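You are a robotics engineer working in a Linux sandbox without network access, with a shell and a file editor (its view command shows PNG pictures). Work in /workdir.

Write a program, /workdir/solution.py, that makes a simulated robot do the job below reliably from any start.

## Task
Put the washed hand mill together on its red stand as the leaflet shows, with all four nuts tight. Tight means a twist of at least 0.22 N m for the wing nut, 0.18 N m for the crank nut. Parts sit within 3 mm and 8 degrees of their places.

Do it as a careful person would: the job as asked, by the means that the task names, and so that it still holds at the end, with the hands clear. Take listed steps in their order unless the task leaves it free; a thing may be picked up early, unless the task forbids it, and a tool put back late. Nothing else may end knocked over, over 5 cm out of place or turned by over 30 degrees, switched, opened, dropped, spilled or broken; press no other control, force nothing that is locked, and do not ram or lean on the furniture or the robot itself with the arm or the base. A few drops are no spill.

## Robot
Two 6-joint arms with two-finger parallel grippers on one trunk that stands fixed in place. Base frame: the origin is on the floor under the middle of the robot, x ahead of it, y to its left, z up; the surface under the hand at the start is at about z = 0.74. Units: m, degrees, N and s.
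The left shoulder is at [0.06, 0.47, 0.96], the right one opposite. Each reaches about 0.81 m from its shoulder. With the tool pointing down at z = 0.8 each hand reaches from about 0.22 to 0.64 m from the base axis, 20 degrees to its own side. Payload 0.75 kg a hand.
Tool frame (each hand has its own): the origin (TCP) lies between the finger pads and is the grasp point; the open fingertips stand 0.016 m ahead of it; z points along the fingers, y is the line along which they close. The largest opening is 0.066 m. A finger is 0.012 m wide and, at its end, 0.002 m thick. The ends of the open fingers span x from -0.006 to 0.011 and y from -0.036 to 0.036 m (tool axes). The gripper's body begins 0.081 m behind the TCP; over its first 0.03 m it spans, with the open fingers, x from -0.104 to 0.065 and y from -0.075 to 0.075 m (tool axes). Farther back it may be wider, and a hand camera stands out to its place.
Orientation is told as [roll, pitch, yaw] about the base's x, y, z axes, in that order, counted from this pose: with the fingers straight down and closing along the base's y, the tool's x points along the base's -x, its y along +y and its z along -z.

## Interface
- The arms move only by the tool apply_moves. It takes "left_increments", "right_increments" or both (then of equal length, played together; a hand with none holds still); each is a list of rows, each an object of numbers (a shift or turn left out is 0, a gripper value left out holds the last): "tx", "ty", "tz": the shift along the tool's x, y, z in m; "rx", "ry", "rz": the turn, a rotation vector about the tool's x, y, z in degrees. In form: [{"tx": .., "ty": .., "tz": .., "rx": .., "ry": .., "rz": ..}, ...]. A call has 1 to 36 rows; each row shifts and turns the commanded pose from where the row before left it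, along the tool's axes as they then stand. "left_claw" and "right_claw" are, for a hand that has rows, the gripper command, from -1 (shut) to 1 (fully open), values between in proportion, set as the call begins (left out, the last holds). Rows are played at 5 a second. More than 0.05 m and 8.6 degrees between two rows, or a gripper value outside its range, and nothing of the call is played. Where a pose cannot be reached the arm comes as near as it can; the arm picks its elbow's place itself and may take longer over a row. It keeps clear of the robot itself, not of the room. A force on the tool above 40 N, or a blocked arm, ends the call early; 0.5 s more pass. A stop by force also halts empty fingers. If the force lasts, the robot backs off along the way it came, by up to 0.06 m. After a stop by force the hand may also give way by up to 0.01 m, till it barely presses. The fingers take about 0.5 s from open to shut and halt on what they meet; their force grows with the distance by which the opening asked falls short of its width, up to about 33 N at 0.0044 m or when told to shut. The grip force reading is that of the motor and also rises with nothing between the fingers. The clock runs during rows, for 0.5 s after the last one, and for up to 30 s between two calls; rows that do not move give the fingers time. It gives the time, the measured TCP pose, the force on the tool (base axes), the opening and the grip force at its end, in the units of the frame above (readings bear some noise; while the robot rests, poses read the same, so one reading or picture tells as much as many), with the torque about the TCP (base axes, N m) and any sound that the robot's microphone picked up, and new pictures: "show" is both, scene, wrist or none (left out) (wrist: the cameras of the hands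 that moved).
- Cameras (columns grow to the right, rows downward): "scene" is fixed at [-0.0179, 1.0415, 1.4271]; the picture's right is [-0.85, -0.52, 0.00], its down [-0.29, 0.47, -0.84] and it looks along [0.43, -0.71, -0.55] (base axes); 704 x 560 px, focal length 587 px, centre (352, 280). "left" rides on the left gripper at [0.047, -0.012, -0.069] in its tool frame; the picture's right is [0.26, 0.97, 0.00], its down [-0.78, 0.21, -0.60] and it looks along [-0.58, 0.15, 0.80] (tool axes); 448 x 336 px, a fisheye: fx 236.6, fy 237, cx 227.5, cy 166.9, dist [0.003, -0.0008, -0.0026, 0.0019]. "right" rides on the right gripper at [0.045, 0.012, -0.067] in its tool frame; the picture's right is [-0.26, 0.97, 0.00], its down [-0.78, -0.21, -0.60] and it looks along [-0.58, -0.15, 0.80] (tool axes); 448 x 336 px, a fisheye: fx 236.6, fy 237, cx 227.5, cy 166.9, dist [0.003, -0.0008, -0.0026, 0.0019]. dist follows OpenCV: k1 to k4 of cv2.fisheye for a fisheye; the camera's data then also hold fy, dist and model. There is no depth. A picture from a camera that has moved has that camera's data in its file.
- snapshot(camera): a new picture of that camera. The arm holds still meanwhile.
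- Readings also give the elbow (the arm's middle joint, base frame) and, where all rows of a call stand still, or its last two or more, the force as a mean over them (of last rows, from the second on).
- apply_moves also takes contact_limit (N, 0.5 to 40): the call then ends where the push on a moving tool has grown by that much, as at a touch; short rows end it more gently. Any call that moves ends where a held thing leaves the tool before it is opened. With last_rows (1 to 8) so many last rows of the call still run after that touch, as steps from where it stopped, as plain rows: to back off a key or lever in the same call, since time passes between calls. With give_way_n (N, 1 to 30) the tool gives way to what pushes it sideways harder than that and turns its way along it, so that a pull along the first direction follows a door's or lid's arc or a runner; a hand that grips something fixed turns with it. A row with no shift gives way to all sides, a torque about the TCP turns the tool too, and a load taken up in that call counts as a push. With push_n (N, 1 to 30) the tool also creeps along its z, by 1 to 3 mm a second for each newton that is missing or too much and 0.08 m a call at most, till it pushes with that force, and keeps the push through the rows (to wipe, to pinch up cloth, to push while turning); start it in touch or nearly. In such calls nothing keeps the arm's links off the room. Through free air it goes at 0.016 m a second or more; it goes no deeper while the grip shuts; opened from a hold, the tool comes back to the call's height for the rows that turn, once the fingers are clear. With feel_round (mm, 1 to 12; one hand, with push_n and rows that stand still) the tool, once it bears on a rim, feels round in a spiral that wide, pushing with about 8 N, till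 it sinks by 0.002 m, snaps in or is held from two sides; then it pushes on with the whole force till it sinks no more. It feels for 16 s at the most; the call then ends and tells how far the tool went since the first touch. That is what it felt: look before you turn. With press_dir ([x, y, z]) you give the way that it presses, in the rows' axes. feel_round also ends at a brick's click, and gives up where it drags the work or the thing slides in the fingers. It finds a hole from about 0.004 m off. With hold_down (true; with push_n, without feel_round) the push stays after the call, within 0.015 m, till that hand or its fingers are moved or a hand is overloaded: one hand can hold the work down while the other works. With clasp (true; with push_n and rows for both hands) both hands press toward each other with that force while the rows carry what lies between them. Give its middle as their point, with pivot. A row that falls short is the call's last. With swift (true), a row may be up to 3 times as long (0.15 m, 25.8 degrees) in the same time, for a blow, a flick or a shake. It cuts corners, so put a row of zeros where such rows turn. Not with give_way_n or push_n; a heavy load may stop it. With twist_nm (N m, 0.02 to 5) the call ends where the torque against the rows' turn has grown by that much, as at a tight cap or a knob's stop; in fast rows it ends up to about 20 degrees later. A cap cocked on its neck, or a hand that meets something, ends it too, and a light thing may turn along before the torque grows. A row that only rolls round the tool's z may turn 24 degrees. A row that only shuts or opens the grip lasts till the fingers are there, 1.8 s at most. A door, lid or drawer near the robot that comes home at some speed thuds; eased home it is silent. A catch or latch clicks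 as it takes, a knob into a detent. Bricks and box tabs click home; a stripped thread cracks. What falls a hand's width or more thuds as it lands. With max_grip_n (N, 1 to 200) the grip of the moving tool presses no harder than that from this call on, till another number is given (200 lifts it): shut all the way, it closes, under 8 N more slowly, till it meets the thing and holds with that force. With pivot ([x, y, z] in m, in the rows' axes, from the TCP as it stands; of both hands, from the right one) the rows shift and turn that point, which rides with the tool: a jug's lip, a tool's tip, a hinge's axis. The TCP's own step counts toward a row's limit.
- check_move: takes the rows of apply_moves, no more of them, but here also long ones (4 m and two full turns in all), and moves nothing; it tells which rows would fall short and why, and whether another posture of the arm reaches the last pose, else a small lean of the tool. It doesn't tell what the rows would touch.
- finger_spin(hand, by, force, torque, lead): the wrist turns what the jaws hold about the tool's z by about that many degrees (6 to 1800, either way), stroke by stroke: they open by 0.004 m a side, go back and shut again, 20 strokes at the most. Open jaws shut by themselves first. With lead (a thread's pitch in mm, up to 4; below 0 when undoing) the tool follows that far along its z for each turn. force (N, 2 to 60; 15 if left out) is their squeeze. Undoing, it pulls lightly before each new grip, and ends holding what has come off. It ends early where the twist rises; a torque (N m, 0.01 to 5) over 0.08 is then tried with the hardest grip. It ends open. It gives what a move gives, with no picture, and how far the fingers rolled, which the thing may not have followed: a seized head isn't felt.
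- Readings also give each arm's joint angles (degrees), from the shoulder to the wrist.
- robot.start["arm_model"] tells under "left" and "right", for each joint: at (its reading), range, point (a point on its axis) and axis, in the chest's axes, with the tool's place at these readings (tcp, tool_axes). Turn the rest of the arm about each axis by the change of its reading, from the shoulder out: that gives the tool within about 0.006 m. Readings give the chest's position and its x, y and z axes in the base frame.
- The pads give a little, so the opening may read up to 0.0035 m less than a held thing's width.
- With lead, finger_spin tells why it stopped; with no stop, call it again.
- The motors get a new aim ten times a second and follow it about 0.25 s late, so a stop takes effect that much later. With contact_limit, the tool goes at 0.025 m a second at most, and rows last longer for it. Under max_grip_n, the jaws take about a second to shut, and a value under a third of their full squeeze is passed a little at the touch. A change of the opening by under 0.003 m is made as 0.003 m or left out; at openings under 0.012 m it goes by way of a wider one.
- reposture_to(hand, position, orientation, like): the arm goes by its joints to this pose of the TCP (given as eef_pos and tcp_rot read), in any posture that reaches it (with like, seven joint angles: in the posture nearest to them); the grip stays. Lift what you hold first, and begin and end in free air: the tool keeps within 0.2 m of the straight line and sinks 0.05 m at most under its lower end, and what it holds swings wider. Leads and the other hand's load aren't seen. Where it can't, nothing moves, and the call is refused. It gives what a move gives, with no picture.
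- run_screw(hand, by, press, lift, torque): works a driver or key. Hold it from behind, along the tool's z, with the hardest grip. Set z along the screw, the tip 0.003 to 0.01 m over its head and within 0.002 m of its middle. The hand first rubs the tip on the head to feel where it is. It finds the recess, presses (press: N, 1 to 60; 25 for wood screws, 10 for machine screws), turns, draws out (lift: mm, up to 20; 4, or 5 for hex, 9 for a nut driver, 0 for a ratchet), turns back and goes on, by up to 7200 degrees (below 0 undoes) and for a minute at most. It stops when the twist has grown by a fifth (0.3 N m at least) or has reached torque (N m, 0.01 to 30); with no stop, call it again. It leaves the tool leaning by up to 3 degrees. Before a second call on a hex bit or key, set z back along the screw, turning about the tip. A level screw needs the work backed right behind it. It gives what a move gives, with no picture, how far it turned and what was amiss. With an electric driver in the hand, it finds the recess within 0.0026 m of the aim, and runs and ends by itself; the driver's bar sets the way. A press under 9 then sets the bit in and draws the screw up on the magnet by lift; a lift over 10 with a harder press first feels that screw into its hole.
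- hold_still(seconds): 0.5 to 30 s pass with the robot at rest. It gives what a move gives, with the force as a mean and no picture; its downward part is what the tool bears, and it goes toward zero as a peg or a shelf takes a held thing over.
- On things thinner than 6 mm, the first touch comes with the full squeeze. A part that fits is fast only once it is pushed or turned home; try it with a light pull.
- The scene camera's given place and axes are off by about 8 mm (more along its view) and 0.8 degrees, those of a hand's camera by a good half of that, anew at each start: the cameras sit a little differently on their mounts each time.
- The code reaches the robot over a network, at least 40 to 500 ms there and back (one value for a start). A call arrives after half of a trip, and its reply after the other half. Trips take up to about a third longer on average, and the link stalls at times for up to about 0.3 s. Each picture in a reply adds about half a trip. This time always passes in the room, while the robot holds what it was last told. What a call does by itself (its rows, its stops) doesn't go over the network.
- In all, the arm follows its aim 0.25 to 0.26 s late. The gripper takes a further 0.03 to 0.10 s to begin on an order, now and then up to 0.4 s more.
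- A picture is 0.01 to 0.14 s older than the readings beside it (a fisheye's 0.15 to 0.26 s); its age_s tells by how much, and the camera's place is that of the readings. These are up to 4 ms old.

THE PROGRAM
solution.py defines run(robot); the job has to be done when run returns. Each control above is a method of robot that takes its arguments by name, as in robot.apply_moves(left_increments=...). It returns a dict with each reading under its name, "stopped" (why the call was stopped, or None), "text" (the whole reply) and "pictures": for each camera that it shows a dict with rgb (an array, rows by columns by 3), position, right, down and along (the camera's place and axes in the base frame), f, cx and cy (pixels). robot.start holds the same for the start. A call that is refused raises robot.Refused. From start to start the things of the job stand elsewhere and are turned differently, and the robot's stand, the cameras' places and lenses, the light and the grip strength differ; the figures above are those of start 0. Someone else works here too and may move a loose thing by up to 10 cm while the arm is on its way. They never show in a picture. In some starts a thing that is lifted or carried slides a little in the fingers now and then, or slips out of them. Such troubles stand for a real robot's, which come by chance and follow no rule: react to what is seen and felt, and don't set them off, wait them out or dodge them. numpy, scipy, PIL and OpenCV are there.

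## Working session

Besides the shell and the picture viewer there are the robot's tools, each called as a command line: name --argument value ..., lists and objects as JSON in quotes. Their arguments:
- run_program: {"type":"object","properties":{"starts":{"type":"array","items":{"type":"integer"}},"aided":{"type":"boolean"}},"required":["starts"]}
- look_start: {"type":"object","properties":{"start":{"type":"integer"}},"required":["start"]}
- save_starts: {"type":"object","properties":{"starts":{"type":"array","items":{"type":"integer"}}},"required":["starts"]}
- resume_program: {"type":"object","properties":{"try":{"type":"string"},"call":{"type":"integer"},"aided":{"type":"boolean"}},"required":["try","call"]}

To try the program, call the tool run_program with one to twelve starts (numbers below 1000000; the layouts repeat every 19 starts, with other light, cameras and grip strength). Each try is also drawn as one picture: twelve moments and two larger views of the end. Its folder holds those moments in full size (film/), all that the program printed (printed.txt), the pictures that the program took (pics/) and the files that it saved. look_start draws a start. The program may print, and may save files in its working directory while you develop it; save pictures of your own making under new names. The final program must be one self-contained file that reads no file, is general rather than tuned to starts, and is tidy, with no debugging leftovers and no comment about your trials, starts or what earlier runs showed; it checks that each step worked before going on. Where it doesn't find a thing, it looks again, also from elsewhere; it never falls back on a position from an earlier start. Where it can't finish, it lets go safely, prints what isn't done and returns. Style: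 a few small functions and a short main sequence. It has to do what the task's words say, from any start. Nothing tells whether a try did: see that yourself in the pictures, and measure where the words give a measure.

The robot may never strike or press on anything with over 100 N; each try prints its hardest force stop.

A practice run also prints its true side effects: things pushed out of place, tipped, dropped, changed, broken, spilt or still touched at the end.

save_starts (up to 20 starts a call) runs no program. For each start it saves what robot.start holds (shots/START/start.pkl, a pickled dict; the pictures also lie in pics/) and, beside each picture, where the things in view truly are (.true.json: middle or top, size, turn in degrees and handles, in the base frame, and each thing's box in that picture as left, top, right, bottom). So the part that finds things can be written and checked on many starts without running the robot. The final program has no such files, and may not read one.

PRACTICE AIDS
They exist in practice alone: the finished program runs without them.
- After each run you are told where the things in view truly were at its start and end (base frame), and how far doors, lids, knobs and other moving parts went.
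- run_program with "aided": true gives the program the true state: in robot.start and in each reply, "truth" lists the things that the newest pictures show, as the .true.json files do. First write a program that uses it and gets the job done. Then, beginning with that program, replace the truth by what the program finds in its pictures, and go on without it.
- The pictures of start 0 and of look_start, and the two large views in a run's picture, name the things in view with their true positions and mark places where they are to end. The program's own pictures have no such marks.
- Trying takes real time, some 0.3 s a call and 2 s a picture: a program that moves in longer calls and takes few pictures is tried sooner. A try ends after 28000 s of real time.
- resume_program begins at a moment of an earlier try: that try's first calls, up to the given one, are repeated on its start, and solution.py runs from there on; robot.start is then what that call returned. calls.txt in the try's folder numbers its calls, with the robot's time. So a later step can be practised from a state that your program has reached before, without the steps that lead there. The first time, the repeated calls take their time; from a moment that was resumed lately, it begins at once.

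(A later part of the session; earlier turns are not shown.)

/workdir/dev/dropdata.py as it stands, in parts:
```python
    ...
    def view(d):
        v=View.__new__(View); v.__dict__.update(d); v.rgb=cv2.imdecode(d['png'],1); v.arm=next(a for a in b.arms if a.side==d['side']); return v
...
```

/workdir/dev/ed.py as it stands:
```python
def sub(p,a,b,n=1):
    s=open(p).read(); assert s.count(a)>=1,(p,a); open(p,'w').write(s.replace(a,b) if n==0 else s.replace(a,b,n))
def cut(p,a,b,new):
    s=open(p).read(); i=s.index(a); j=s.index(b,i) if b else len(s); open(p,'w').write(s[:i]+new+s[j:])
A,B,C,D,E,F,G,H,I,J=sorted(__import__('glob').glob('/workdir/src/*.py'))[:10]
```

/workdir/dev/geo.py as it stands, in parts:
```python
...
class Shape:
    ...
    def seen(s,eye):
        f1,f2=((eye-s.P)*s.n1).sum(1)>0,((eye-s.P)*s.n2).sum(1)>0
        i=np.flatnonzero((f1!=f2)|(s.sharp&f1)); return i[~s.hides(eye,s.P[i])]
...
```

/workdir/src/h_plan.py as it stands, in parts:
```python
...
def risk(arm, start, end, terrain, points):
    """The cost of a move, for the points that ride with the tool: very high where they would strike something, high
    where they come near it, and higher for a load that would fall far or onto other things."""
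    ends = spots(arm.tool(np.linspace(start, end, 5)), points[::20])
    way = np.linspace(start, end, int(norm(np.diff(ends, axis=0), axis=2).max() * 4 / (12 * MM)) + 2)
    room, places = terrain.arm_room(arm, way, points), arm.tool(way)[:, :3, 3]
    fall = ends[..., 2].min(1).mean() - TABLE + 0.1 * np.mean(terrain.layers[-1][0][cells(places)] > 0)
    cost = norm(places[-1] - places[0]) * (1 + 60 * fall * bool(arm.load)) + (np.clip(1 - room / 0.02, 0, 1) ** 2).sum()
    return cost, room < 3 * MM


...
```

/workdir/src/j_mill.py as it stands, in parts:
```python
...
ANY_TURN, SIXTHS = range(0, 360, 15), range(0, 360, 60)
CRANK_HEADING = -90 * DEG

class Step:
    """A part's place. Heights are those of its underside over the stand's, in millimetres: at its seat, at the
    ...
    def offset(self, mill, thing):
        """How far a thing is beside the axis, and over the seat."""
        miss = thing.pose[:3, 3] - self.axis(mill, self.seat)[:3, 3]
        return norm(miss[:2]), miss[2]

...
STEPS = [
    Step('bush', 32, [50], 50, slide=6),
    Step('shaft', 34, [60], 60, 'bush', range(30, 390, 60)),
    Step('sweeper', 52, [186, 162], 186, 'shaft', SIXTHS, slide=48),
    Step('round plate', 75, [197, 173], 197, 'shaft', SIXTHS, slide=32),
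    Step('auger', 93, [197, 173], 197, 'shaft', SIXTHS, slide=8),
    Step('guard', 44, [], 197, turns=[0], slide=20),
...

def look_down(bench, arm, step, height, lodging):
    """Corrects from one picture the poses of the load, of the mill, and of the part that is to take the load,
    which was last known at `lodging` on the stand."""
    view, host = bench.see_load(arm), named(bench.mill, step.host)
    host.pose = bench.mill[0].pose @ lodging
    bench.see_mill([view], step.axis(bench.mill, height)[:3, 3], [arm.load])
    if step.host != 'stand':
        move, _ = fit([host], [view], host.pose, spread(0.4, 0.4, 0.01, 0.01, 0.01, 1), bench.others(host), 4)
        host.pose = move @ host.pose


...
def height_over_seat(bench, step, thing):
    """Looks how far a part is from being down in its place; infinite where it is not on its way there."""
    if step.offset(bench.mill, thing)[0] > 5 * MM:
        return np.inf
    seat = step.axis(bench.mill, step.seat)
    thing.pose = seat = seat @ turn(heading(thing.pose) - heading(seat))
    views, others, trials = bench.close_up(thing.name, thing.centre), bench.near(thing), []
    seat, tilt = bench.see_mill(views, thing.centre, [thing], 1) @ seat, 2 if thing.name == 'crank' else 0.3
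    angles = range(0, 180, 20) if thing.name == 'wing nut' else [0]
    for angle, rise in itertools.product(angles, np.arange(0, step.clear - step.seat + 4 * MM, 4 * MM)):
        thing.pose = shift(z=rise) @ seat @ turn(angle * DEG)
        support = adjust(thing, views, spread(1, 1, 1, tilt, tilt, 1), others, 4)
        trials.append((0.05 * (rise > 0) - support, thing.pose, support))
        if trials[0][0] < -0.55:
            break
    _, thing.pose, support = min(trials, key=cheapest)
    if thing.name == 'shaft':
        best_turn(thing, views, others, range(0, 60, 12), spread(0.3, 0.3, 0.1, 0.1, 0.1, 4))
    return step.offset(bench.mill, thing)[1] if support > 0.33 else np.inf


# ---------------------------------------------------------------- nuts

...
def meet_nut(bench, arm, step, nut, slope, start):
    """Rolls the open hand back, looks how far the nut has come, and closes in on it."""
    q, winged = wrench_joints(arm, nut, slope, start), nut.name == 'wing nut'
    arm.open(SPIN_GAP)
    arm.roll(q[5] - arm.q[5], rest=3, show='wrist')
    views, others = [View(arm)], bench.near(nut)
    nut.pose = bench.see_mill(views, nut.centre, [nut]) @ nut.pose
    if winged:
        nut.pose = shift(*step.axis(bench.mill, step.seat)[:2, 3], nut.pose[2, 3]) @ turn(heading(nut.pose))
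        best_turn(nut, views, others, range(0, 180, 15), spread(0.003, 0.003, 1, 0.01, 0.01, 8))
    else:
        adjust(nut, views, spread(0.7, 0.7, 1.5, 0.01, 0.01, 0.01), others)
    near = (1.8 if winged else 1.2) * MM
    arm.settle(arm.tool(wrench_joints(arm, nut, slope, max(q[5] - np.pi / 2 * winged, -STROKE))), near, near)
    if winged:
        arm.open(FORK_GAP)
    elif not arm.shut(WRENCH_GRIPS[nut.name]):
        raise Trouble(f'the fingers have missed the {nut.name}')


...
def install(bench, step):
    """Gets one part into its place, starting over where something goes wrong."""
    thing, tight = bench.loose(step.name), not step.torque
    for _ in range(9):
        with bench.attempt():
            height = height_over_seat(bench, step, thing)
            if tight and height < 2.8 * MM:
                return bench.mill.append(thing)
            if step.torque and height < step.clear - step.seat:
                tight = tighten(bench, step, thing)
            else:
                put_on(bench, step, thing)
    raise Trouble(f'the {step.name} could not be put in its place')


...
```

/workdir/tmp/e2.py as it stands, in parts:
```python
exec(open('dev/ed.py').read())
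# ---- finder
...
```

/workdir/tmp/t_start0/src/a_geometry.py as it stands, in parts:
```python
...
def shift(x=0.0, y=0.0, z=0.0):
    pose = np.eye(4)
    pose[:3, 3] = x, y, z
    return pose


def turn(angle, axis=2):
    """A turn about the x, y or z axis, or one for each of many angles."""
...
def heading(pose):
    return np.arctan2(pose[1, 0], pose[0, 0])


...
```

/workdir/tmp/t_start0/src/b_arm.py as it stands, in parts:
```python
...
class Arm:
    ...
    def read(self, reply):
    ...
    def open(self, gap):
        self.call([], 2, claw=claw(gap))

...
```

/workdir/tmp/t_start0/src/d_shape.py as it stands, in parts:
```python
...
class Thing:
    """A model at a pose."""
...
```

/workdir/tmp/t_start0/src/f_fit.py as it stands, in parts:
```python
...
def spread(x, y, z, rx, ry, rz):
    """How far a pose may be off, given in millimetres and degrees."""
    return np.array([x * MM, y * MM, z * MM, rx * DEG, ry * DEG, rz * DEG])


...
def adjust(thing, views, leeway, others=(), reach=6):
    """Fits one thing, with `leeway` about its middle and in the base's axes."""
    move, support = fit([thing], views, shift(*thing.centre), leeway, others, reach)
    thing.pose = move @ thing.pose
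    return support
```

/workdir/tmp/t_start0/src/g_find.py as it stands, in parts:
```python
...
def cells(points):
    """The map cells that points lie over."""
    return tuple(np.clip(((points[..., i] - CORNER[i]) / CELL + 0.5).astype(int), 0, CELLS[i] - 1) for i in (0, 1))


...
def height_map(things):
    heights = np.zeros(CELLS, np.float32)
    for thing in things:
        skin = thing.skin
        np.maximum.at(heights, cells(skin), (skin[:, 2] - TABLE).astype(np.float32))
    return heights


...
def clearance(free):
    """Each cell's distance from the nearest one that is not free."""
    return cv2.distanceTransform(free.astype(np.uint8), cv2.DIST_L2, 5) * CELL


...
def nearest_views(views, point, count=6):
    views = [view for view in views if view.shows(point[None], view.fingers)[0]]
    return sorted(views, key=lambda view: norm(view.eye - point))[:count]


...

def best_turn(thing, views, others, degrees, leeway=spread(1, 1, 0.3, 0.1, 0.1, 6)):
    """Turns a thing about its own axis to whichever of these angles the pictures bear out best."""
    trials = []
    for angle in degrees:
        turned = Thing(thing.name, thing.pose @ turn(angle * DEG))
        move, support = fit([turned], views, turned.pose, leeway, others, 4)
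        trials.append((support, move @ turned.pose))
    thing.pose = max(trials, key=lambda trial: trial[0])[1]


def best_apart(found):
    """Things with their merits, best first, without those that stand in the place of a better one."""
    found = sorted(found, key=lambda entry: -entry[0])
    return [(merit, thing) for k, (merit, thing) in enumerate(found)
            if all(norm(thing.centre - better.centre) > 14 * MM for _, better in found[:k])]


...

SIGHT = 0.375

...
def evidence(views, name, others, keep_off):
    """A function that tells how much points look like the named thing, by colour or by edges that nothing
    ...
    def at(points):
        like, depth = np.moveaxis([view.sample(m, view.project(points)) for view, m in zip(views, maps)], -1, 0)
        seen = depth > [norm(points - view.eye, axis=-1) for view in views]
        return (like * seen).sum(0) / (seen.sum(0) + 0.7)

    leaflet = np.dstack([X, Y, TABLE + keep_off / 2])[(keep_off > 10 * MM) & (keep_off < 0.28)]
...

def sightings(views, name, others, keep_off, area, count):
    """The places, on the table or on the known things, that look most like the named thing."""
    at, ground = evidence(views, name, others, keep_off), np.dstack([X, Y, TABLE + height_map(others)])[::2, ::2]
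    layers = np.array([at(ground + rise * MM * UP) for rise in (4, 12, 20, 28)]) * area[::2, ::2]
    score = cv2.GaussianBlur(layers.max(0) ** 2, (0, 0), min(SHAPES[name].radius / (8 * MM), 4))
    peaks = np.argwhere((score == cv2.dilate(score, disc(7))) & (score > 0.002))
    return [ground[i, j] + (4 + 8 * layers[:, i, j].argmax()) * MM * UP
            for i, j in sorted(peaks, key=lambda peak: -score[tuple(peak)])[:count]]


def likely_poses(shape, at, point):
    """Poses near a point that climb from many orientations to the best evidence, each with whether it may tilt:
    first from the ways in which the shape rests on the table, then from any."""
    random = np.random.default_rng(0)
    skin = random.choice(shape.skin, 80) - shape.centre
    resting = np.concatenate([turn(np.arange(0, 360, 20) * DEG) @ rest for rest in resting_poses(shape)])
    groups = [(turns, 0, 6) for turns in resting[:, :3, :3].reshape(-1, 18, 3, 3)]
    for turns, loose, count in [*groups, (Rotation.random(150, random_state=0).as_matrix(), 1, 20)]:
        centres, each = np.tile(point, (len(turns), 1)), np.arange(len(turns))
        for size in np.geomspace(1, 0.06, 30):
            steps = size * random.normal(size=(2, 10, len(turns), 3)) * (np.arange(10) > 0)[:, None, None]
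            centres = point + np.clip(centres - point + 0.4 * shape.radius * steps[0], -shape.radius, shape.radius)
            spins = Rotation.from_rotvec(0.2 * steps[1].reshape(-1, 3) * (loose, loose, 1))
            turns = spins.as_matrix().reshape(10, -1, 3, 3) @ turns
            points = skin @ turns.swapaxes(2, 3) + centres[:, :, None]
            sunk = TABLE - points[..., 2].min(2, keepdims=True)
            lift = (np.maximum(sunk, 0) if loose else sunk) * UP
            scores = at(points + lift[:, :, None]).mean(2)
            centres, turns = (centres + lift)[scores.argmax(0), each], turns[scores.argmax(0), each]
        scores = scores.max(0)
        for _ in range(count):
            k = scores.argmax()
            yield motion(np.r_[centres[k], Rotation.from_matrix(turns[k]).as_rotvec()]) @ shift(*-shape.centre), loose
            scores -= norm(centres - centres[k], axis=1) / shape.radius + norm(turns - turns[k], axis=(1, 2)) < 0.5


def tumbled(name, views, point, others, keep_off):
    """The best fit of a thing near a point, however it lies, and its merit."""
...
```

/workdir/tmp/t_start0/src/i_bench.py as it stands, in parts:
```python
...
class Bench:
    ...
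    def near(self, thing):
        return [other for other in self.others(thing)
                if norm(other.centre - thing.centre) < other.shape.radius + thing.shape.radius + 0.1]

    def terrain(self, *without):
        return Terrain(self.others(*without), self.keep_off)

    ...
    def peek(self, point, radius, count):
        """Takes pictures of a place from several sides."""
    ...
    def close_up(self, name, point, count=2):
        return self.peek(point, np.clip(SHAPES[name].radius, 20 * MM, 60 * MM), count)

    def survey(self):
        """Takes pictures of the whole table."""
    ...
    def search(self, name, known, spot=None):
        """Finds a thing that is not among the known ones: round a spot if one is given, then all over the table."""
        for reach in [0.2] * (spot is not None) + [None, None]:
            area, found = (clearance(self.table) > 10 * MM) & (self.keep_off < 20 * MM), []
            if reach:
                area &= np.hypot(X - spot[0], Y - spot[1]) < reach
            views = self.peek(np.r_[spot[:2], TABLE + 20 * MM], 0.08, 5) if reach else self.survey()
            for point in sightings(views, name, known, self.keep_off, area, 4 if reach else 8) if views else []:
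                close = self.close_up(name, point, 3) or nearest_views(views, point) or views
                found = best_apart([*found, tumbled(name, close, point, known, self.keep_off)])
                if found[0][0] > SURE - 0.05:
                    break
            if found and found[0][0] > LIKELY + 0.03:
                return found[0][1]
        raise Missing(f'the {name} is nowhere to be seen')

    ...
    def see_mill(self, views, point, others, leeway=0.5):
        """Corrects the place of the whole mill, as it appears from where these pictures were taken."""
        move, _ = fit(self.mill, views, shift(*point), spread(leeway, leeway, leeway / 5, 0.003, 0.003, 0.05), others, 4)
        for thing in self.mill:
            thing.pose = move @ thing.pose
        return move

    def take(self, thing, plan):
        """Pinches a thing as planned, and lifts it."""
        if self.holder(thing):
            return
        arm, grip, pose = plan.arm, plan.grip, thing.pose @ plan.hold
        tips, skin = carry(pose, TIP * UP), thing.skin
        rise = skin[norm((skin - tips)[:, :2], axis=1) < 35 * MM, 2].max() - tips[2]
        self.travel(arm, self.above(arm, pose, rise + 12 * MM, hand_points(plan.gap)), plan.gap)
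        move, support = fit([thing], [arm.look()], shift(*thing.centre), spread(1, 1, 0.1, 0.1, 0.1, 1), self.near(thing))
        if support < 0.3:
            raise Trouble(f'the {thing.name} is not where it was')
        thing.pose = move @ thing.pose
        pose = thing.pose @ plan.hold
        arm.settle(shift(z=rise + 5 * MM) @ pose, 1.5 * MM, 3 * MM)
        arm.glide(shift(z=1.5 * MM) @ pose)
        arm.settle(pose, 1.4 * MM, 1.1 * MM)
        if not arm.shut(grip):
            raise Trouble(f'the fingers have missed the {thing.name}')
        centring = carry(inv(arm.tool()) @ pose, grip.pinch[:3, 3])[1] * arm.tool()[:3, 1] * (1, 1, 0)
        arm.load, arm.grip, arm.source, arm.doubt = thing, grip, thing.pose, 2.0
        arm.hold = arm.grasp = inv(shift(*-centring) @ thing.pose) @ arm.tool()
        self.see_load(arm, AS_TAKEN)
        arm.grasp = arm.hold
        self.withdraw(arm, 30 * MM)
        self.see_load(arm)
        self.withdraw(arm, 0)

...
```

```bash
cd /workdir && python3 -c "
import cv2
im=cv2.imread('runs/023_start140/shots_0947.jpg'); im2=cv2.imread('runs/023_start140/shots_0823.jpg'); import numpy as np
cv2.imwrite('tmp/a.png',np.vstack([im2[-240:],im[:240]]))"; grep "truth\|\] nut \|turn crank\|fit meet" runs/023_start140/say.txt | tail -n 14 | cut -c1-100
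```

```text
[934]    truth mill crank [403.0 367.0 941.0] 172 1
[934]    truth wing nut [409.0 431.0 853.0] -12 0
[934]    fit meet_nut crank nut 1 sup 0.61 [0.0 0.3 1.2 -0.0 -0.0 -0.0]
[937] nut 188.6 j5 -125 gap 30.7
[951]    truth mill crank [401.0 368.0 941.0] 172 2
[951]    truth wing nut [409.0 431.0 853.0] -12 0
[951]    fit meet_nut crank nut 1 sup 0.30 [-1.1 0.0 0.1 -0.0 -0.0 0.0]
[953] nut 183.0 j5 -150 gap 30.4
[959]    turn crank sup 0.67 yaw -128
[963]    truth mill crank [422.0 324.0 942.0] -128 0
[963]    truth wing nut [409.0 431.0 853.0] -12 0
[963]    fit meet_nut crank nut 1 sup 0.64 [-0.9 -0.2 5.4 0.0 -0.0 -0.0]
[965] nut 188.4 j5 19 gap 30.4
[971]    turn crank sup 0.67 yaw -91
```

View /workdir/tmp/a.png

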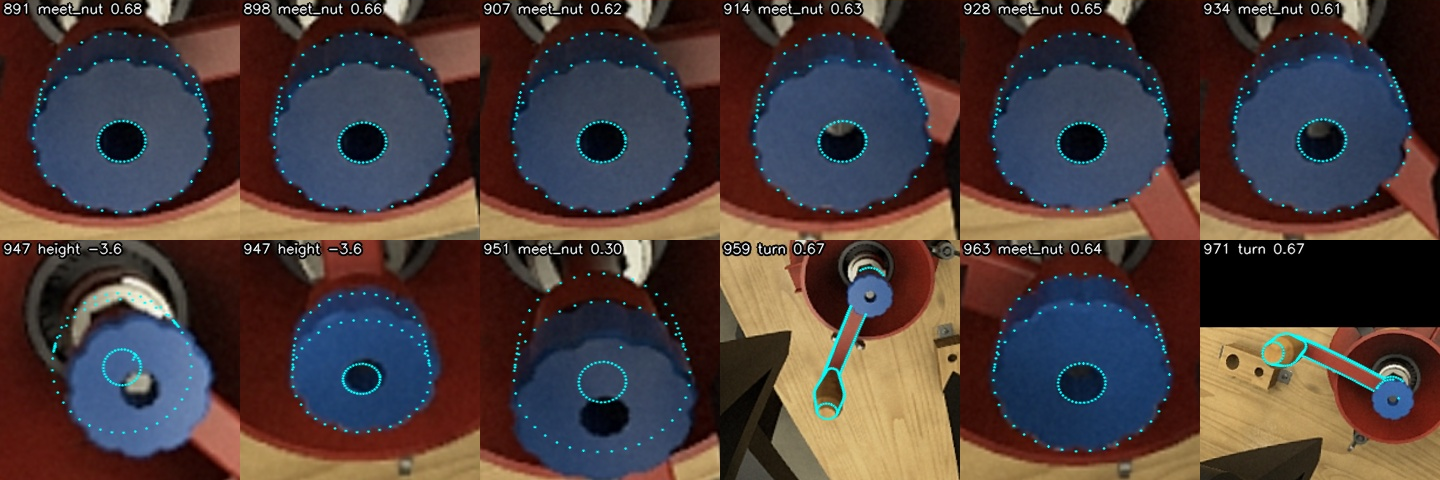

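```bash
cd /workdir && cat > tmp/e3.py <<'EOF'
exec(open('dev/ed.py').read())
# search
sub(G,"SIGHT = 0.375","SIGHT = 0.5")
sub(G,'''        seen = depth > [norm(points - view.eye, axis=-1) for view in views]
        return (like * seen).sum(0) / (seen.sum(0) + 0.7)
''','''        away = np.array([norm(points - view.eye, axis=-1) for view in views])
        weight = (depth > away) * np.minimum(0.28 / away, 1) ** 2
        return (like * weight).sum(0) / (weight.sum(0) + 0.6)
''')
cut(G,'def sightings','def likely_poses','''def sighting(views, name, others, keep_off, area):
    """The place, on the table or on the known things, that looks most like the named thing."""
    at, ground = evidence(views, name, others, keep_off), np.dstack([X, Y, TABLE + height_map(others)])[::2, ::2]
    layers = np.array([at(ground + rise * MM * UP) for rise in (4, 12, 20, 28)]) * area[::2, ::2]
    score = cv2.GaussianBlur(layers.max(0) ** 2, (0, 0), min(SHAPES[name].radius / (8 * MM), 4))
    i, j = np.unravel_index(np.argmax((score + 1) * area[::2, ::2]), score.shape)
    return ground[i, j] + (4 + 8 * layers[:, i, j].argmax()) * MM * UP


''')
cut(I,'        for reach in [0.2]','            if found and found','''        for reach in [0.3] * (spot is not None) + [None, None]:
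            area, found = (clearance(self.table) > 10 * MM) & (self.keep_off < 40 * MM), []
            if reach:
                area &= np.hypot(X - spot[0], Y - spot[1]) < reach
            views = self.peek(np.r_[spot[:2], TABLE + 20 * MM], 0.08, 5) if reach else self.survey()
            for _ in range(5 if reach else 10) if views else []:
                point = sighting(views, name, known, self.keep_off, area)
                close = self.close_up(name, point, 3) or nearest_views(views, point) or views[:3]
                found = best_apart([*found, tumbled(name, close, point, known, self.keep_off)])
                if found[0][0] > SURE - 0.05:
                    break
                views, area = views + close[1:], area & (np.hypot(X - point[0], Y - point[1]) > 22 * MM)
''')
cut(G,'def best_turn','def best_apart','''def best_fit(thing, views, others, motions, leeway, enough=1):
    """Fits a thing from several motions in its own frame, until one is borne out well enough, and keeps the best."""
    best = (-1, thing.pose)
    for pose in thing.pose @ np.array(motions):
        move, support = fit([Thing(thing.name, pose)], views, pose, leeway, others, 4)
        best = max(best, (support, move @ pose), key=itemgetter(0))
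        if support > enough:
            break
    support, thing.pose = best
    return support


def best_turn(thing, views, others, degrees, leeway=spread(1, 1, 0.3, 0.1, 0.1, 6)):
    """Turns a thing about its own axis to whichever of these angles the pictures bear out best."""
    return best_fit(thing, views, others, turn(np.radians(degrees)), leeway)


''')
sub(J,"Step('bush', 32, [50], 50, slide=6)","Step('bush', 32, [50, 43], 50, slide=6)")
sub(J,"Step('sweeper', 52,","Step('sweeper', 52.5,"); sub(J,"Step('round plate', 75,","Step('round plate', 76,"); sub(J,"Step('auger', 93,","Step('auger', 94,")
sub(J,"height < 2.8 * MM","height < 3 * MM")
sub(J,"\n\n\ndef look_down","\nSWAYS = [shift(*offset) for offset in [(0, 0), *PECKS[-5:]]]\n\n\ndef look_down")
cut(J,"    thing.pose = seat = seat @","# ---------------------------------------------------------------- nuts",'''    thing.pose = seat @ turn(heading(thing.pose) - heading(seat)) @ turn(CRANK_DROOP * (thing.name == 'crank'), 1)
    views, others, tilt = bench.close_up(thing.name, thing.centre), bench.near(thing), 2 if thing.name == 'crank' else 0.3
    thing.pose, leeway = bench.see_mill(views, thing.centre, [thing], 1) @ thing.pose, spread(1, 1, 1, tilt, tilt, 2)
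    turns = turn(np.radians({'wing nut': range(0, 180, 20), 'sweeper': (0, -7, 7), 'crank': (0, -6, 6, -12, 12, -18, 18)}
                            .get(thing.name, [0])))
    stuck, rises = Thing(thing.name, thing.pose), np.arange(4 * MM, step.clear - step.seat + 4 * MM, 4 * MM)
    support = best_fit(thing, views, others, np.concatenate([sway @ turns for sway in SWAYS]), leeway, 0.55)
    if support < 0.55:
        higher = best_fit(stuck, views, others, np.concatenate([shift(z=rise) @ turns for rise in rises]), leeway)
        if higher > support + 0.05:
            thing.pose, support = stuck.pose, higher
    if thing.name == 'shaft':
        best_turn(thing, views, others, range(0, 60, 12), spread(0.3, 0.3, 0.1, 0.1, 0.1, 4))
    return step.offset(bench.mill, thing)[1] if support > 0.35 else np.inf


''')
sub(J,"CRANK_HEADING = -90 * DEG","CRANK_HEADING, CRANK_DROOP = -90 * DEG, 5 * DEG")
sub(J,"        adjust(nut, views, spread(0.7, 0.7, 1.5, 0.01, 0.01, 0.01), others)","        best_fit(nut, views, others, SWAYS, spread(0.7, 0.7, 1.5, 0.01, 0.01, 0.01), 0.48)")
sub(I,"        if support < 0.3:","        if support < 0.25:")
# loads stay low where they would be hard to get back
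sub(H,'''    fall = ends[..., 2].min(1).mean() - TABLE + 0.1 * np.mean(terrain.layers[-1][0][cells(places)] > 0)
''','''    fall = ends[..., 2].min(1).mean() - TABLE + 0.1 * np.mean(terrain.layers[-1][0][cells(places)] > 0)
    fall *= 1 + np.mean(norm((places - arm.shoulder[:3, 3])[:, :2], axis=1) > 0.6)
''')
sub(H,"a load that would fall far or onto other things.","a load that would fall far, onto other things or hardly within reach.")
EOF
python3 tmp/e3.py; head -n 3 runs/024_start158/calls.txt | cut -c1-300; ls runs/024_start158/pics | head -4;  ls runs/024_start158/pics | wc -l; cat runs/024_start158/pics/$(ls runs/024_start158/pics | grep json | sed -n 5p) | head -c 600
```

```text
1 5.1 s apply_moves
2 9.1 s apply_moves
3 11.4 s apply_moves
000_left.json
000_left.png
000_right.json
000_right.png
314
{"position": [0.3513, -0.4069, 1.048], "right": [0.0843, 0.9948, -0.0566], "down": [0.9032, -0.0523, 0.4261], "along": [0.421, -0.0872, -0.9029], "f": 236.6, "cx": 227.5, "cy": 166.9, "fy": 237.0, "dist": [0.003, -0.0008, -0.0026, 0.0019], "model": "fisheye", "age_s": 0.2}
```

```bash
cd /workdir && wc -l src/*.py dev/*.py && cat dev/harness.py
```

```text
    90 src/a_geometry.py
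   191 src/b_arm.py
   174 src/c_view.py
   108 src/d_shape.py
    49 src/e_models.py
    71 src/f_fit.py
   289 src/g_find.py
   248 src/h_plan.py
   308 src/i_bench.py
   481 src/j_mill.py
    58 dev/arm1.py
    31 dev/base0.py
     2 dev/build.py
    12 dev/dropdata.py
    61 dev/drops.py
     5 dev/ed.py
    63 dev/fitkin.py
    91 dev/geo.py
    83 dev/harness.py
    80 dev/kba.py
    36 dev/kba2.py
    18 dev/kin0.py
    19 dev/m1.py
     7 dev/mkpics.py
    55 dev/mock.py
    60 dev/rec.py
    37 dev/replay.py
    95 dev/sfm.py
    12 dev/slips.py
     2 dev/sol_dev.py
     7 dev/state.py
    24 dev/surveys.py
     7 dev/tr.py
    27 dev/trace.py
    46 dev/util.py
  2947 total
exec(open('/workdir/dev/rec.py').read()); load_src(globals())
np.set_printoptions(precision=2,suppress=True,linewidth=200,formatter={'float':lambda x:'%.1f'%x})
import re,traceback,inspect,shutil,resource
START=int(re.search(r'start(\d+)',os.getcwd()).group(1)) if 'start' in os.getcwd() else 0
ROBOT=None; SHOTS=[]; BENCH=None
def six(v): return np.r_[v[:3]/MM,v[3:]/DEG]
LOG=open('say.txt','w'); shutil.copytree('/workdir/src','src',dirs_exist_ok=True)
def say(*a): print(f'[{ROBOT.n if ROBOT else 0}]',*['%.3g'%x if isinstance(x,float) else x for x in a],flush=True,file=LOG)
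exec(open('/workdir/dev/trace.py').read())
def checkpoint(b,tag):
    st=dict(tag=tag,things=[(t.name,t.pose) for t in b.things],mill=[b.things.index(t) for t in b.mill],keep_off=b.keep_off,ground=b.ground,table=b.table,
      arms=[dict(error=a.error,doubt=a.doubt,order=a.order,mount=a.mount,wood=a.wood) for a in b.arms])
    pickle.dump(st,open(f'ck_{ROBOT.n}.pkl','wb'))
def restore(robot,ck):
    st=pickle.load(open(ck,'rb')); robot.n=int(re.search(r'ck_(\d+)',ck).group(1)); s0=pickle.load(open('/workdir/shots/0/start.pkl','rb'))
    robot.start={**robot.start,'pictures':s0['pictures']}; b=Bench(robot); b.things=[Thing(*t) for t in st['things']]; b.mill=[b.things[i] for i in st['mill']]; b.keep_off=st['keep_off']; b.ground=st['ground']; b.table=st.get('table',b.ground)
    for a,d in zip(b.arms,st['arms']): a.__dict__.update(d)
    return b
def flush_shots():
    if SHOTS: cv2.imwrite(f'shots_{SHOTS[0][0]:04d}.jpg',sheet([s for _,s in SHOTS],6)[...,::-1]); SHOTS.clear()
def shot(im,text):
    SHOTS.append((ROBOT.n if ROBOT else 0,label(im,f'{ROBOT.n if ROBOT else 0} {text}')))
    if len(SHOTS)>=24: flush_shots()
def true_of(arm,thing):
    T=[t for t in arm.reply.get('truth') or [] if NAMES.get(t['name'],t['name'])==thing.name or thing.name in t['name'] and thing.name not in NAMES.values()]
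    if not T: return ''
    S=thing.skin; c=(S.min(0)+S.max(0))/2; t=min(T,key=lambda t:norm(c-t['centre']))
    return 'true-est %s tilt %s z %.0f'%((t['centre']-c)/MM,t.get('tilt'),(t['centre'][2]-TABLE)/MM)
_fit=fit; VERBOSE=[True]
def fit(things,views,frame,leeway,others=(),reach=6):
    move,s=_fit(things,views,frame,leeway,others,reach); f=sys._getframe(1); who=[]
    while f and len(who)<6: who.append(f.f_code.co_name); f=f.f_back
    if VERBOSE[0] and not {'best_turn','find','see_load','height_over_seat'}&set(who[:(6 if 'find' in who else 2 if who[0]=='adjust' else 1)]) and not(who[1]=='weigh' and reach==6):
        tag=who[2] if who[1]=='weigh' else who[1] if who[0]=='adjust' else who[0]
        say('   fit',tag,things[-1].name,len(views),'sup %.2f'%s,six(between(frame,move@frame)))
        T=[Thing(t.name,move@t.pose) for t in things]
        if tag!='see_mill':
            for v in views[:2]: shot(draw(v,T,240,others,rad=min(max(T[0].shape.radius*1.3,0.022),0.09),dot=11),f'{tag} {s:.2f}')
    if who[0] in('see_load','best_turn') or who[:2]==['adjust','height_over_seat']: LAST.append(s)
    return move,s
LAST=[]
def _pre(b,arm,*a): LAST.clear(); arm.before=arm.hold; arm.g0=arm.grasp
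def _post(v,b,arm,*a):
    P=inv(arm.grip.pinch); say('   load',arm.load.name,'sup %.2f/%.2f%s'%(LAST[0],max(LAST),'' if arm.g0 is arm.grasp else ' SLID'),six(between(inv(P),inv(arm.hold)@arm.before@inv(P))),'gap %.1f'%(arm.gap/MM),true_of(arm,arm.load))
    shot(draw(v,[arm.load],240,b.near(arm.load),rad=min(max(arm.load.shape.radius*1.3,0.028),0.09),dot=11),f'load {max(LAST):.2f}')
wrap_fn(Bench,'see_load',_pre,_post)
_peek=Bench.peek
def peek(b,*a): b.seen=_peek(b,*a); return b.seen
Bench.peek=peek
def _seated(r,b,s,t):
    if not LAST: return
    say('seated' if r<2.8*MM else 'HEIGHT','%.1f'%(r/MM),t.name,np.array(s.offset(b.mill,t))/MM,'sup %.2f'%max(LAST),true_of(b.seen[-1].arm,t) if b.seen else 'no views')
    for v in b.seen: shot(draw(v,[t],240,b.near(t),rad=min(max(t.shape.radius*1.3,0.028),0.09),dot=11),f'height {r/MM:.1f}')
wrap_fn(None,'height_over_seat',lambda *a:LAST.clear(),_seated)
wrap_fn(None,'best_turn',lambda *a:LAST.clear(),lambda r,t,v,o,*a:sys._getframe(2).f_code.co_name in('meet_nut','point_crank') and v and (say('   turn',t.name,'sup %.2f'%max(LAST),'yaw %.0f'%(heading(t.pose)/DEG)),shot(draw(v[0],[t],240,o,dot=11),'turn %.2f'%max(LAST))))
_glide=Arm.glide
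def glide(self,pose,*a,**k):
    h=self.tool(); _glide(self,pose,*a,**k); T=self.tool(); tip=lambda P:carry(P,TIP*UP)
    if VERBOSE[0]: say('   glide',sys._getframe(1).f_code.co_name,(tip(pose)-tip(h))/MM,'miss',(tip(T)-tip(pose))/MM,'%.1fdeg'%(norm(between(T,pose)[3:])/DEG),'F',np.array(self.reply[self.side+'_force']))
Arm.glide=glide
wrap_fn(None,'look_down',lambda *a:say('peck'))
wrap_fn(None,'install',lambda b,s:checkpoint(b,s.name))
wrap_fn(None,'point_crank',lambda b,s:(checkpoint(b,'point'),say('== point')),lambda r,b,s:say('crank heading %.1f'%(wrap(heading(named(b.mill,'crank').pose)-heading(b.mill[0].pose))/DEG)))
wrap_fn(None,'tighten',lambda b,s,n:checkpoint(b,'tighten'))
wrap_fn(None,'calibrate',None,lambda r,*a:say('cal %.2f'%r))
wrap_fn(Bench,'explore',None,lambda r,b:(say('found',len(b.things),'of 21'),[say('   thing',t.name,where(t)) for t in b.things]))
wrap_fn(Bench,'search',lambda b,n,k,spot=None:say('search',n,spot),lambda t,*a:say('found',t.name,where(t)))
wrap_fn(Bench,'recover',lambda b:say('recover',[a.load and a.load.name for a in b.arms]))
wrap_fn(Arm,'shut',None,lambda r,a,g:say('   shut %.1f of %.1f'%(a.gap/MM,g.width/MM),r))
wrap_fn(Arm,'twist',None,lambda r,a:say('twist %.2f'%r,'j5 %.0f'%(a.q[5]/DEG),np.array(a.reply[a.side+'_force'])))
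wrap_fn(None,'meet_nut',None,lambda r,b,a,s,n,*x:say('nut %.1f'%((n.pose[2,3]-b.mill[0].pose[2,3])/MM),'j5 %.0f'%(a.q[5]/DEG),'gap %.1f'%(a.gap/MM)))
wrap_fn(Arm,'roll',None,lambda v,a,angle,*x,**k:[say('   truth',t['name'],np.array(t['centre'])/MM,t.get('yaw'),t.get('tilt')) for t in a.reply.get('truth') or [] if ('crank' in t['name'] or 'nut' in t['name']) and t['centre'][2]>0.83] if 'show' in k else say('   roll %.0f'%(angle/DEG),'j5 %.0f'%(a.q[5]/DEG),'gap %.1f'%(a.gap/MM),'F',np.array(a.reply[a.side+'_force']),'M %.2f'%a.reply[a.side+'_moment'][2]))
_print=print
def print(*a,**k):
    _print(*a,**k)
    if 'file' not in k: say('PRINT',*a)
def guarded(f,dog=6500,calls=1500):
    def run(robot):
        global ROBOT; watchdog(dog); ROBOT=Rec(robot); ROBOT.most=calls; t0=time.time()
        try: f(ROBOT)
        except Exception: say(traceback.format_exc()); print('FAILED',traceback.format_exc().splitlines()[-1])
        finally: flush_shots(); say('end rss',resource.getrusage(resource.RUSAGE_SELF).ru_maxrss//1024,'wall %.0f cpu %.0f'%(time.time()-t0,time.process_time()))
    return run
```

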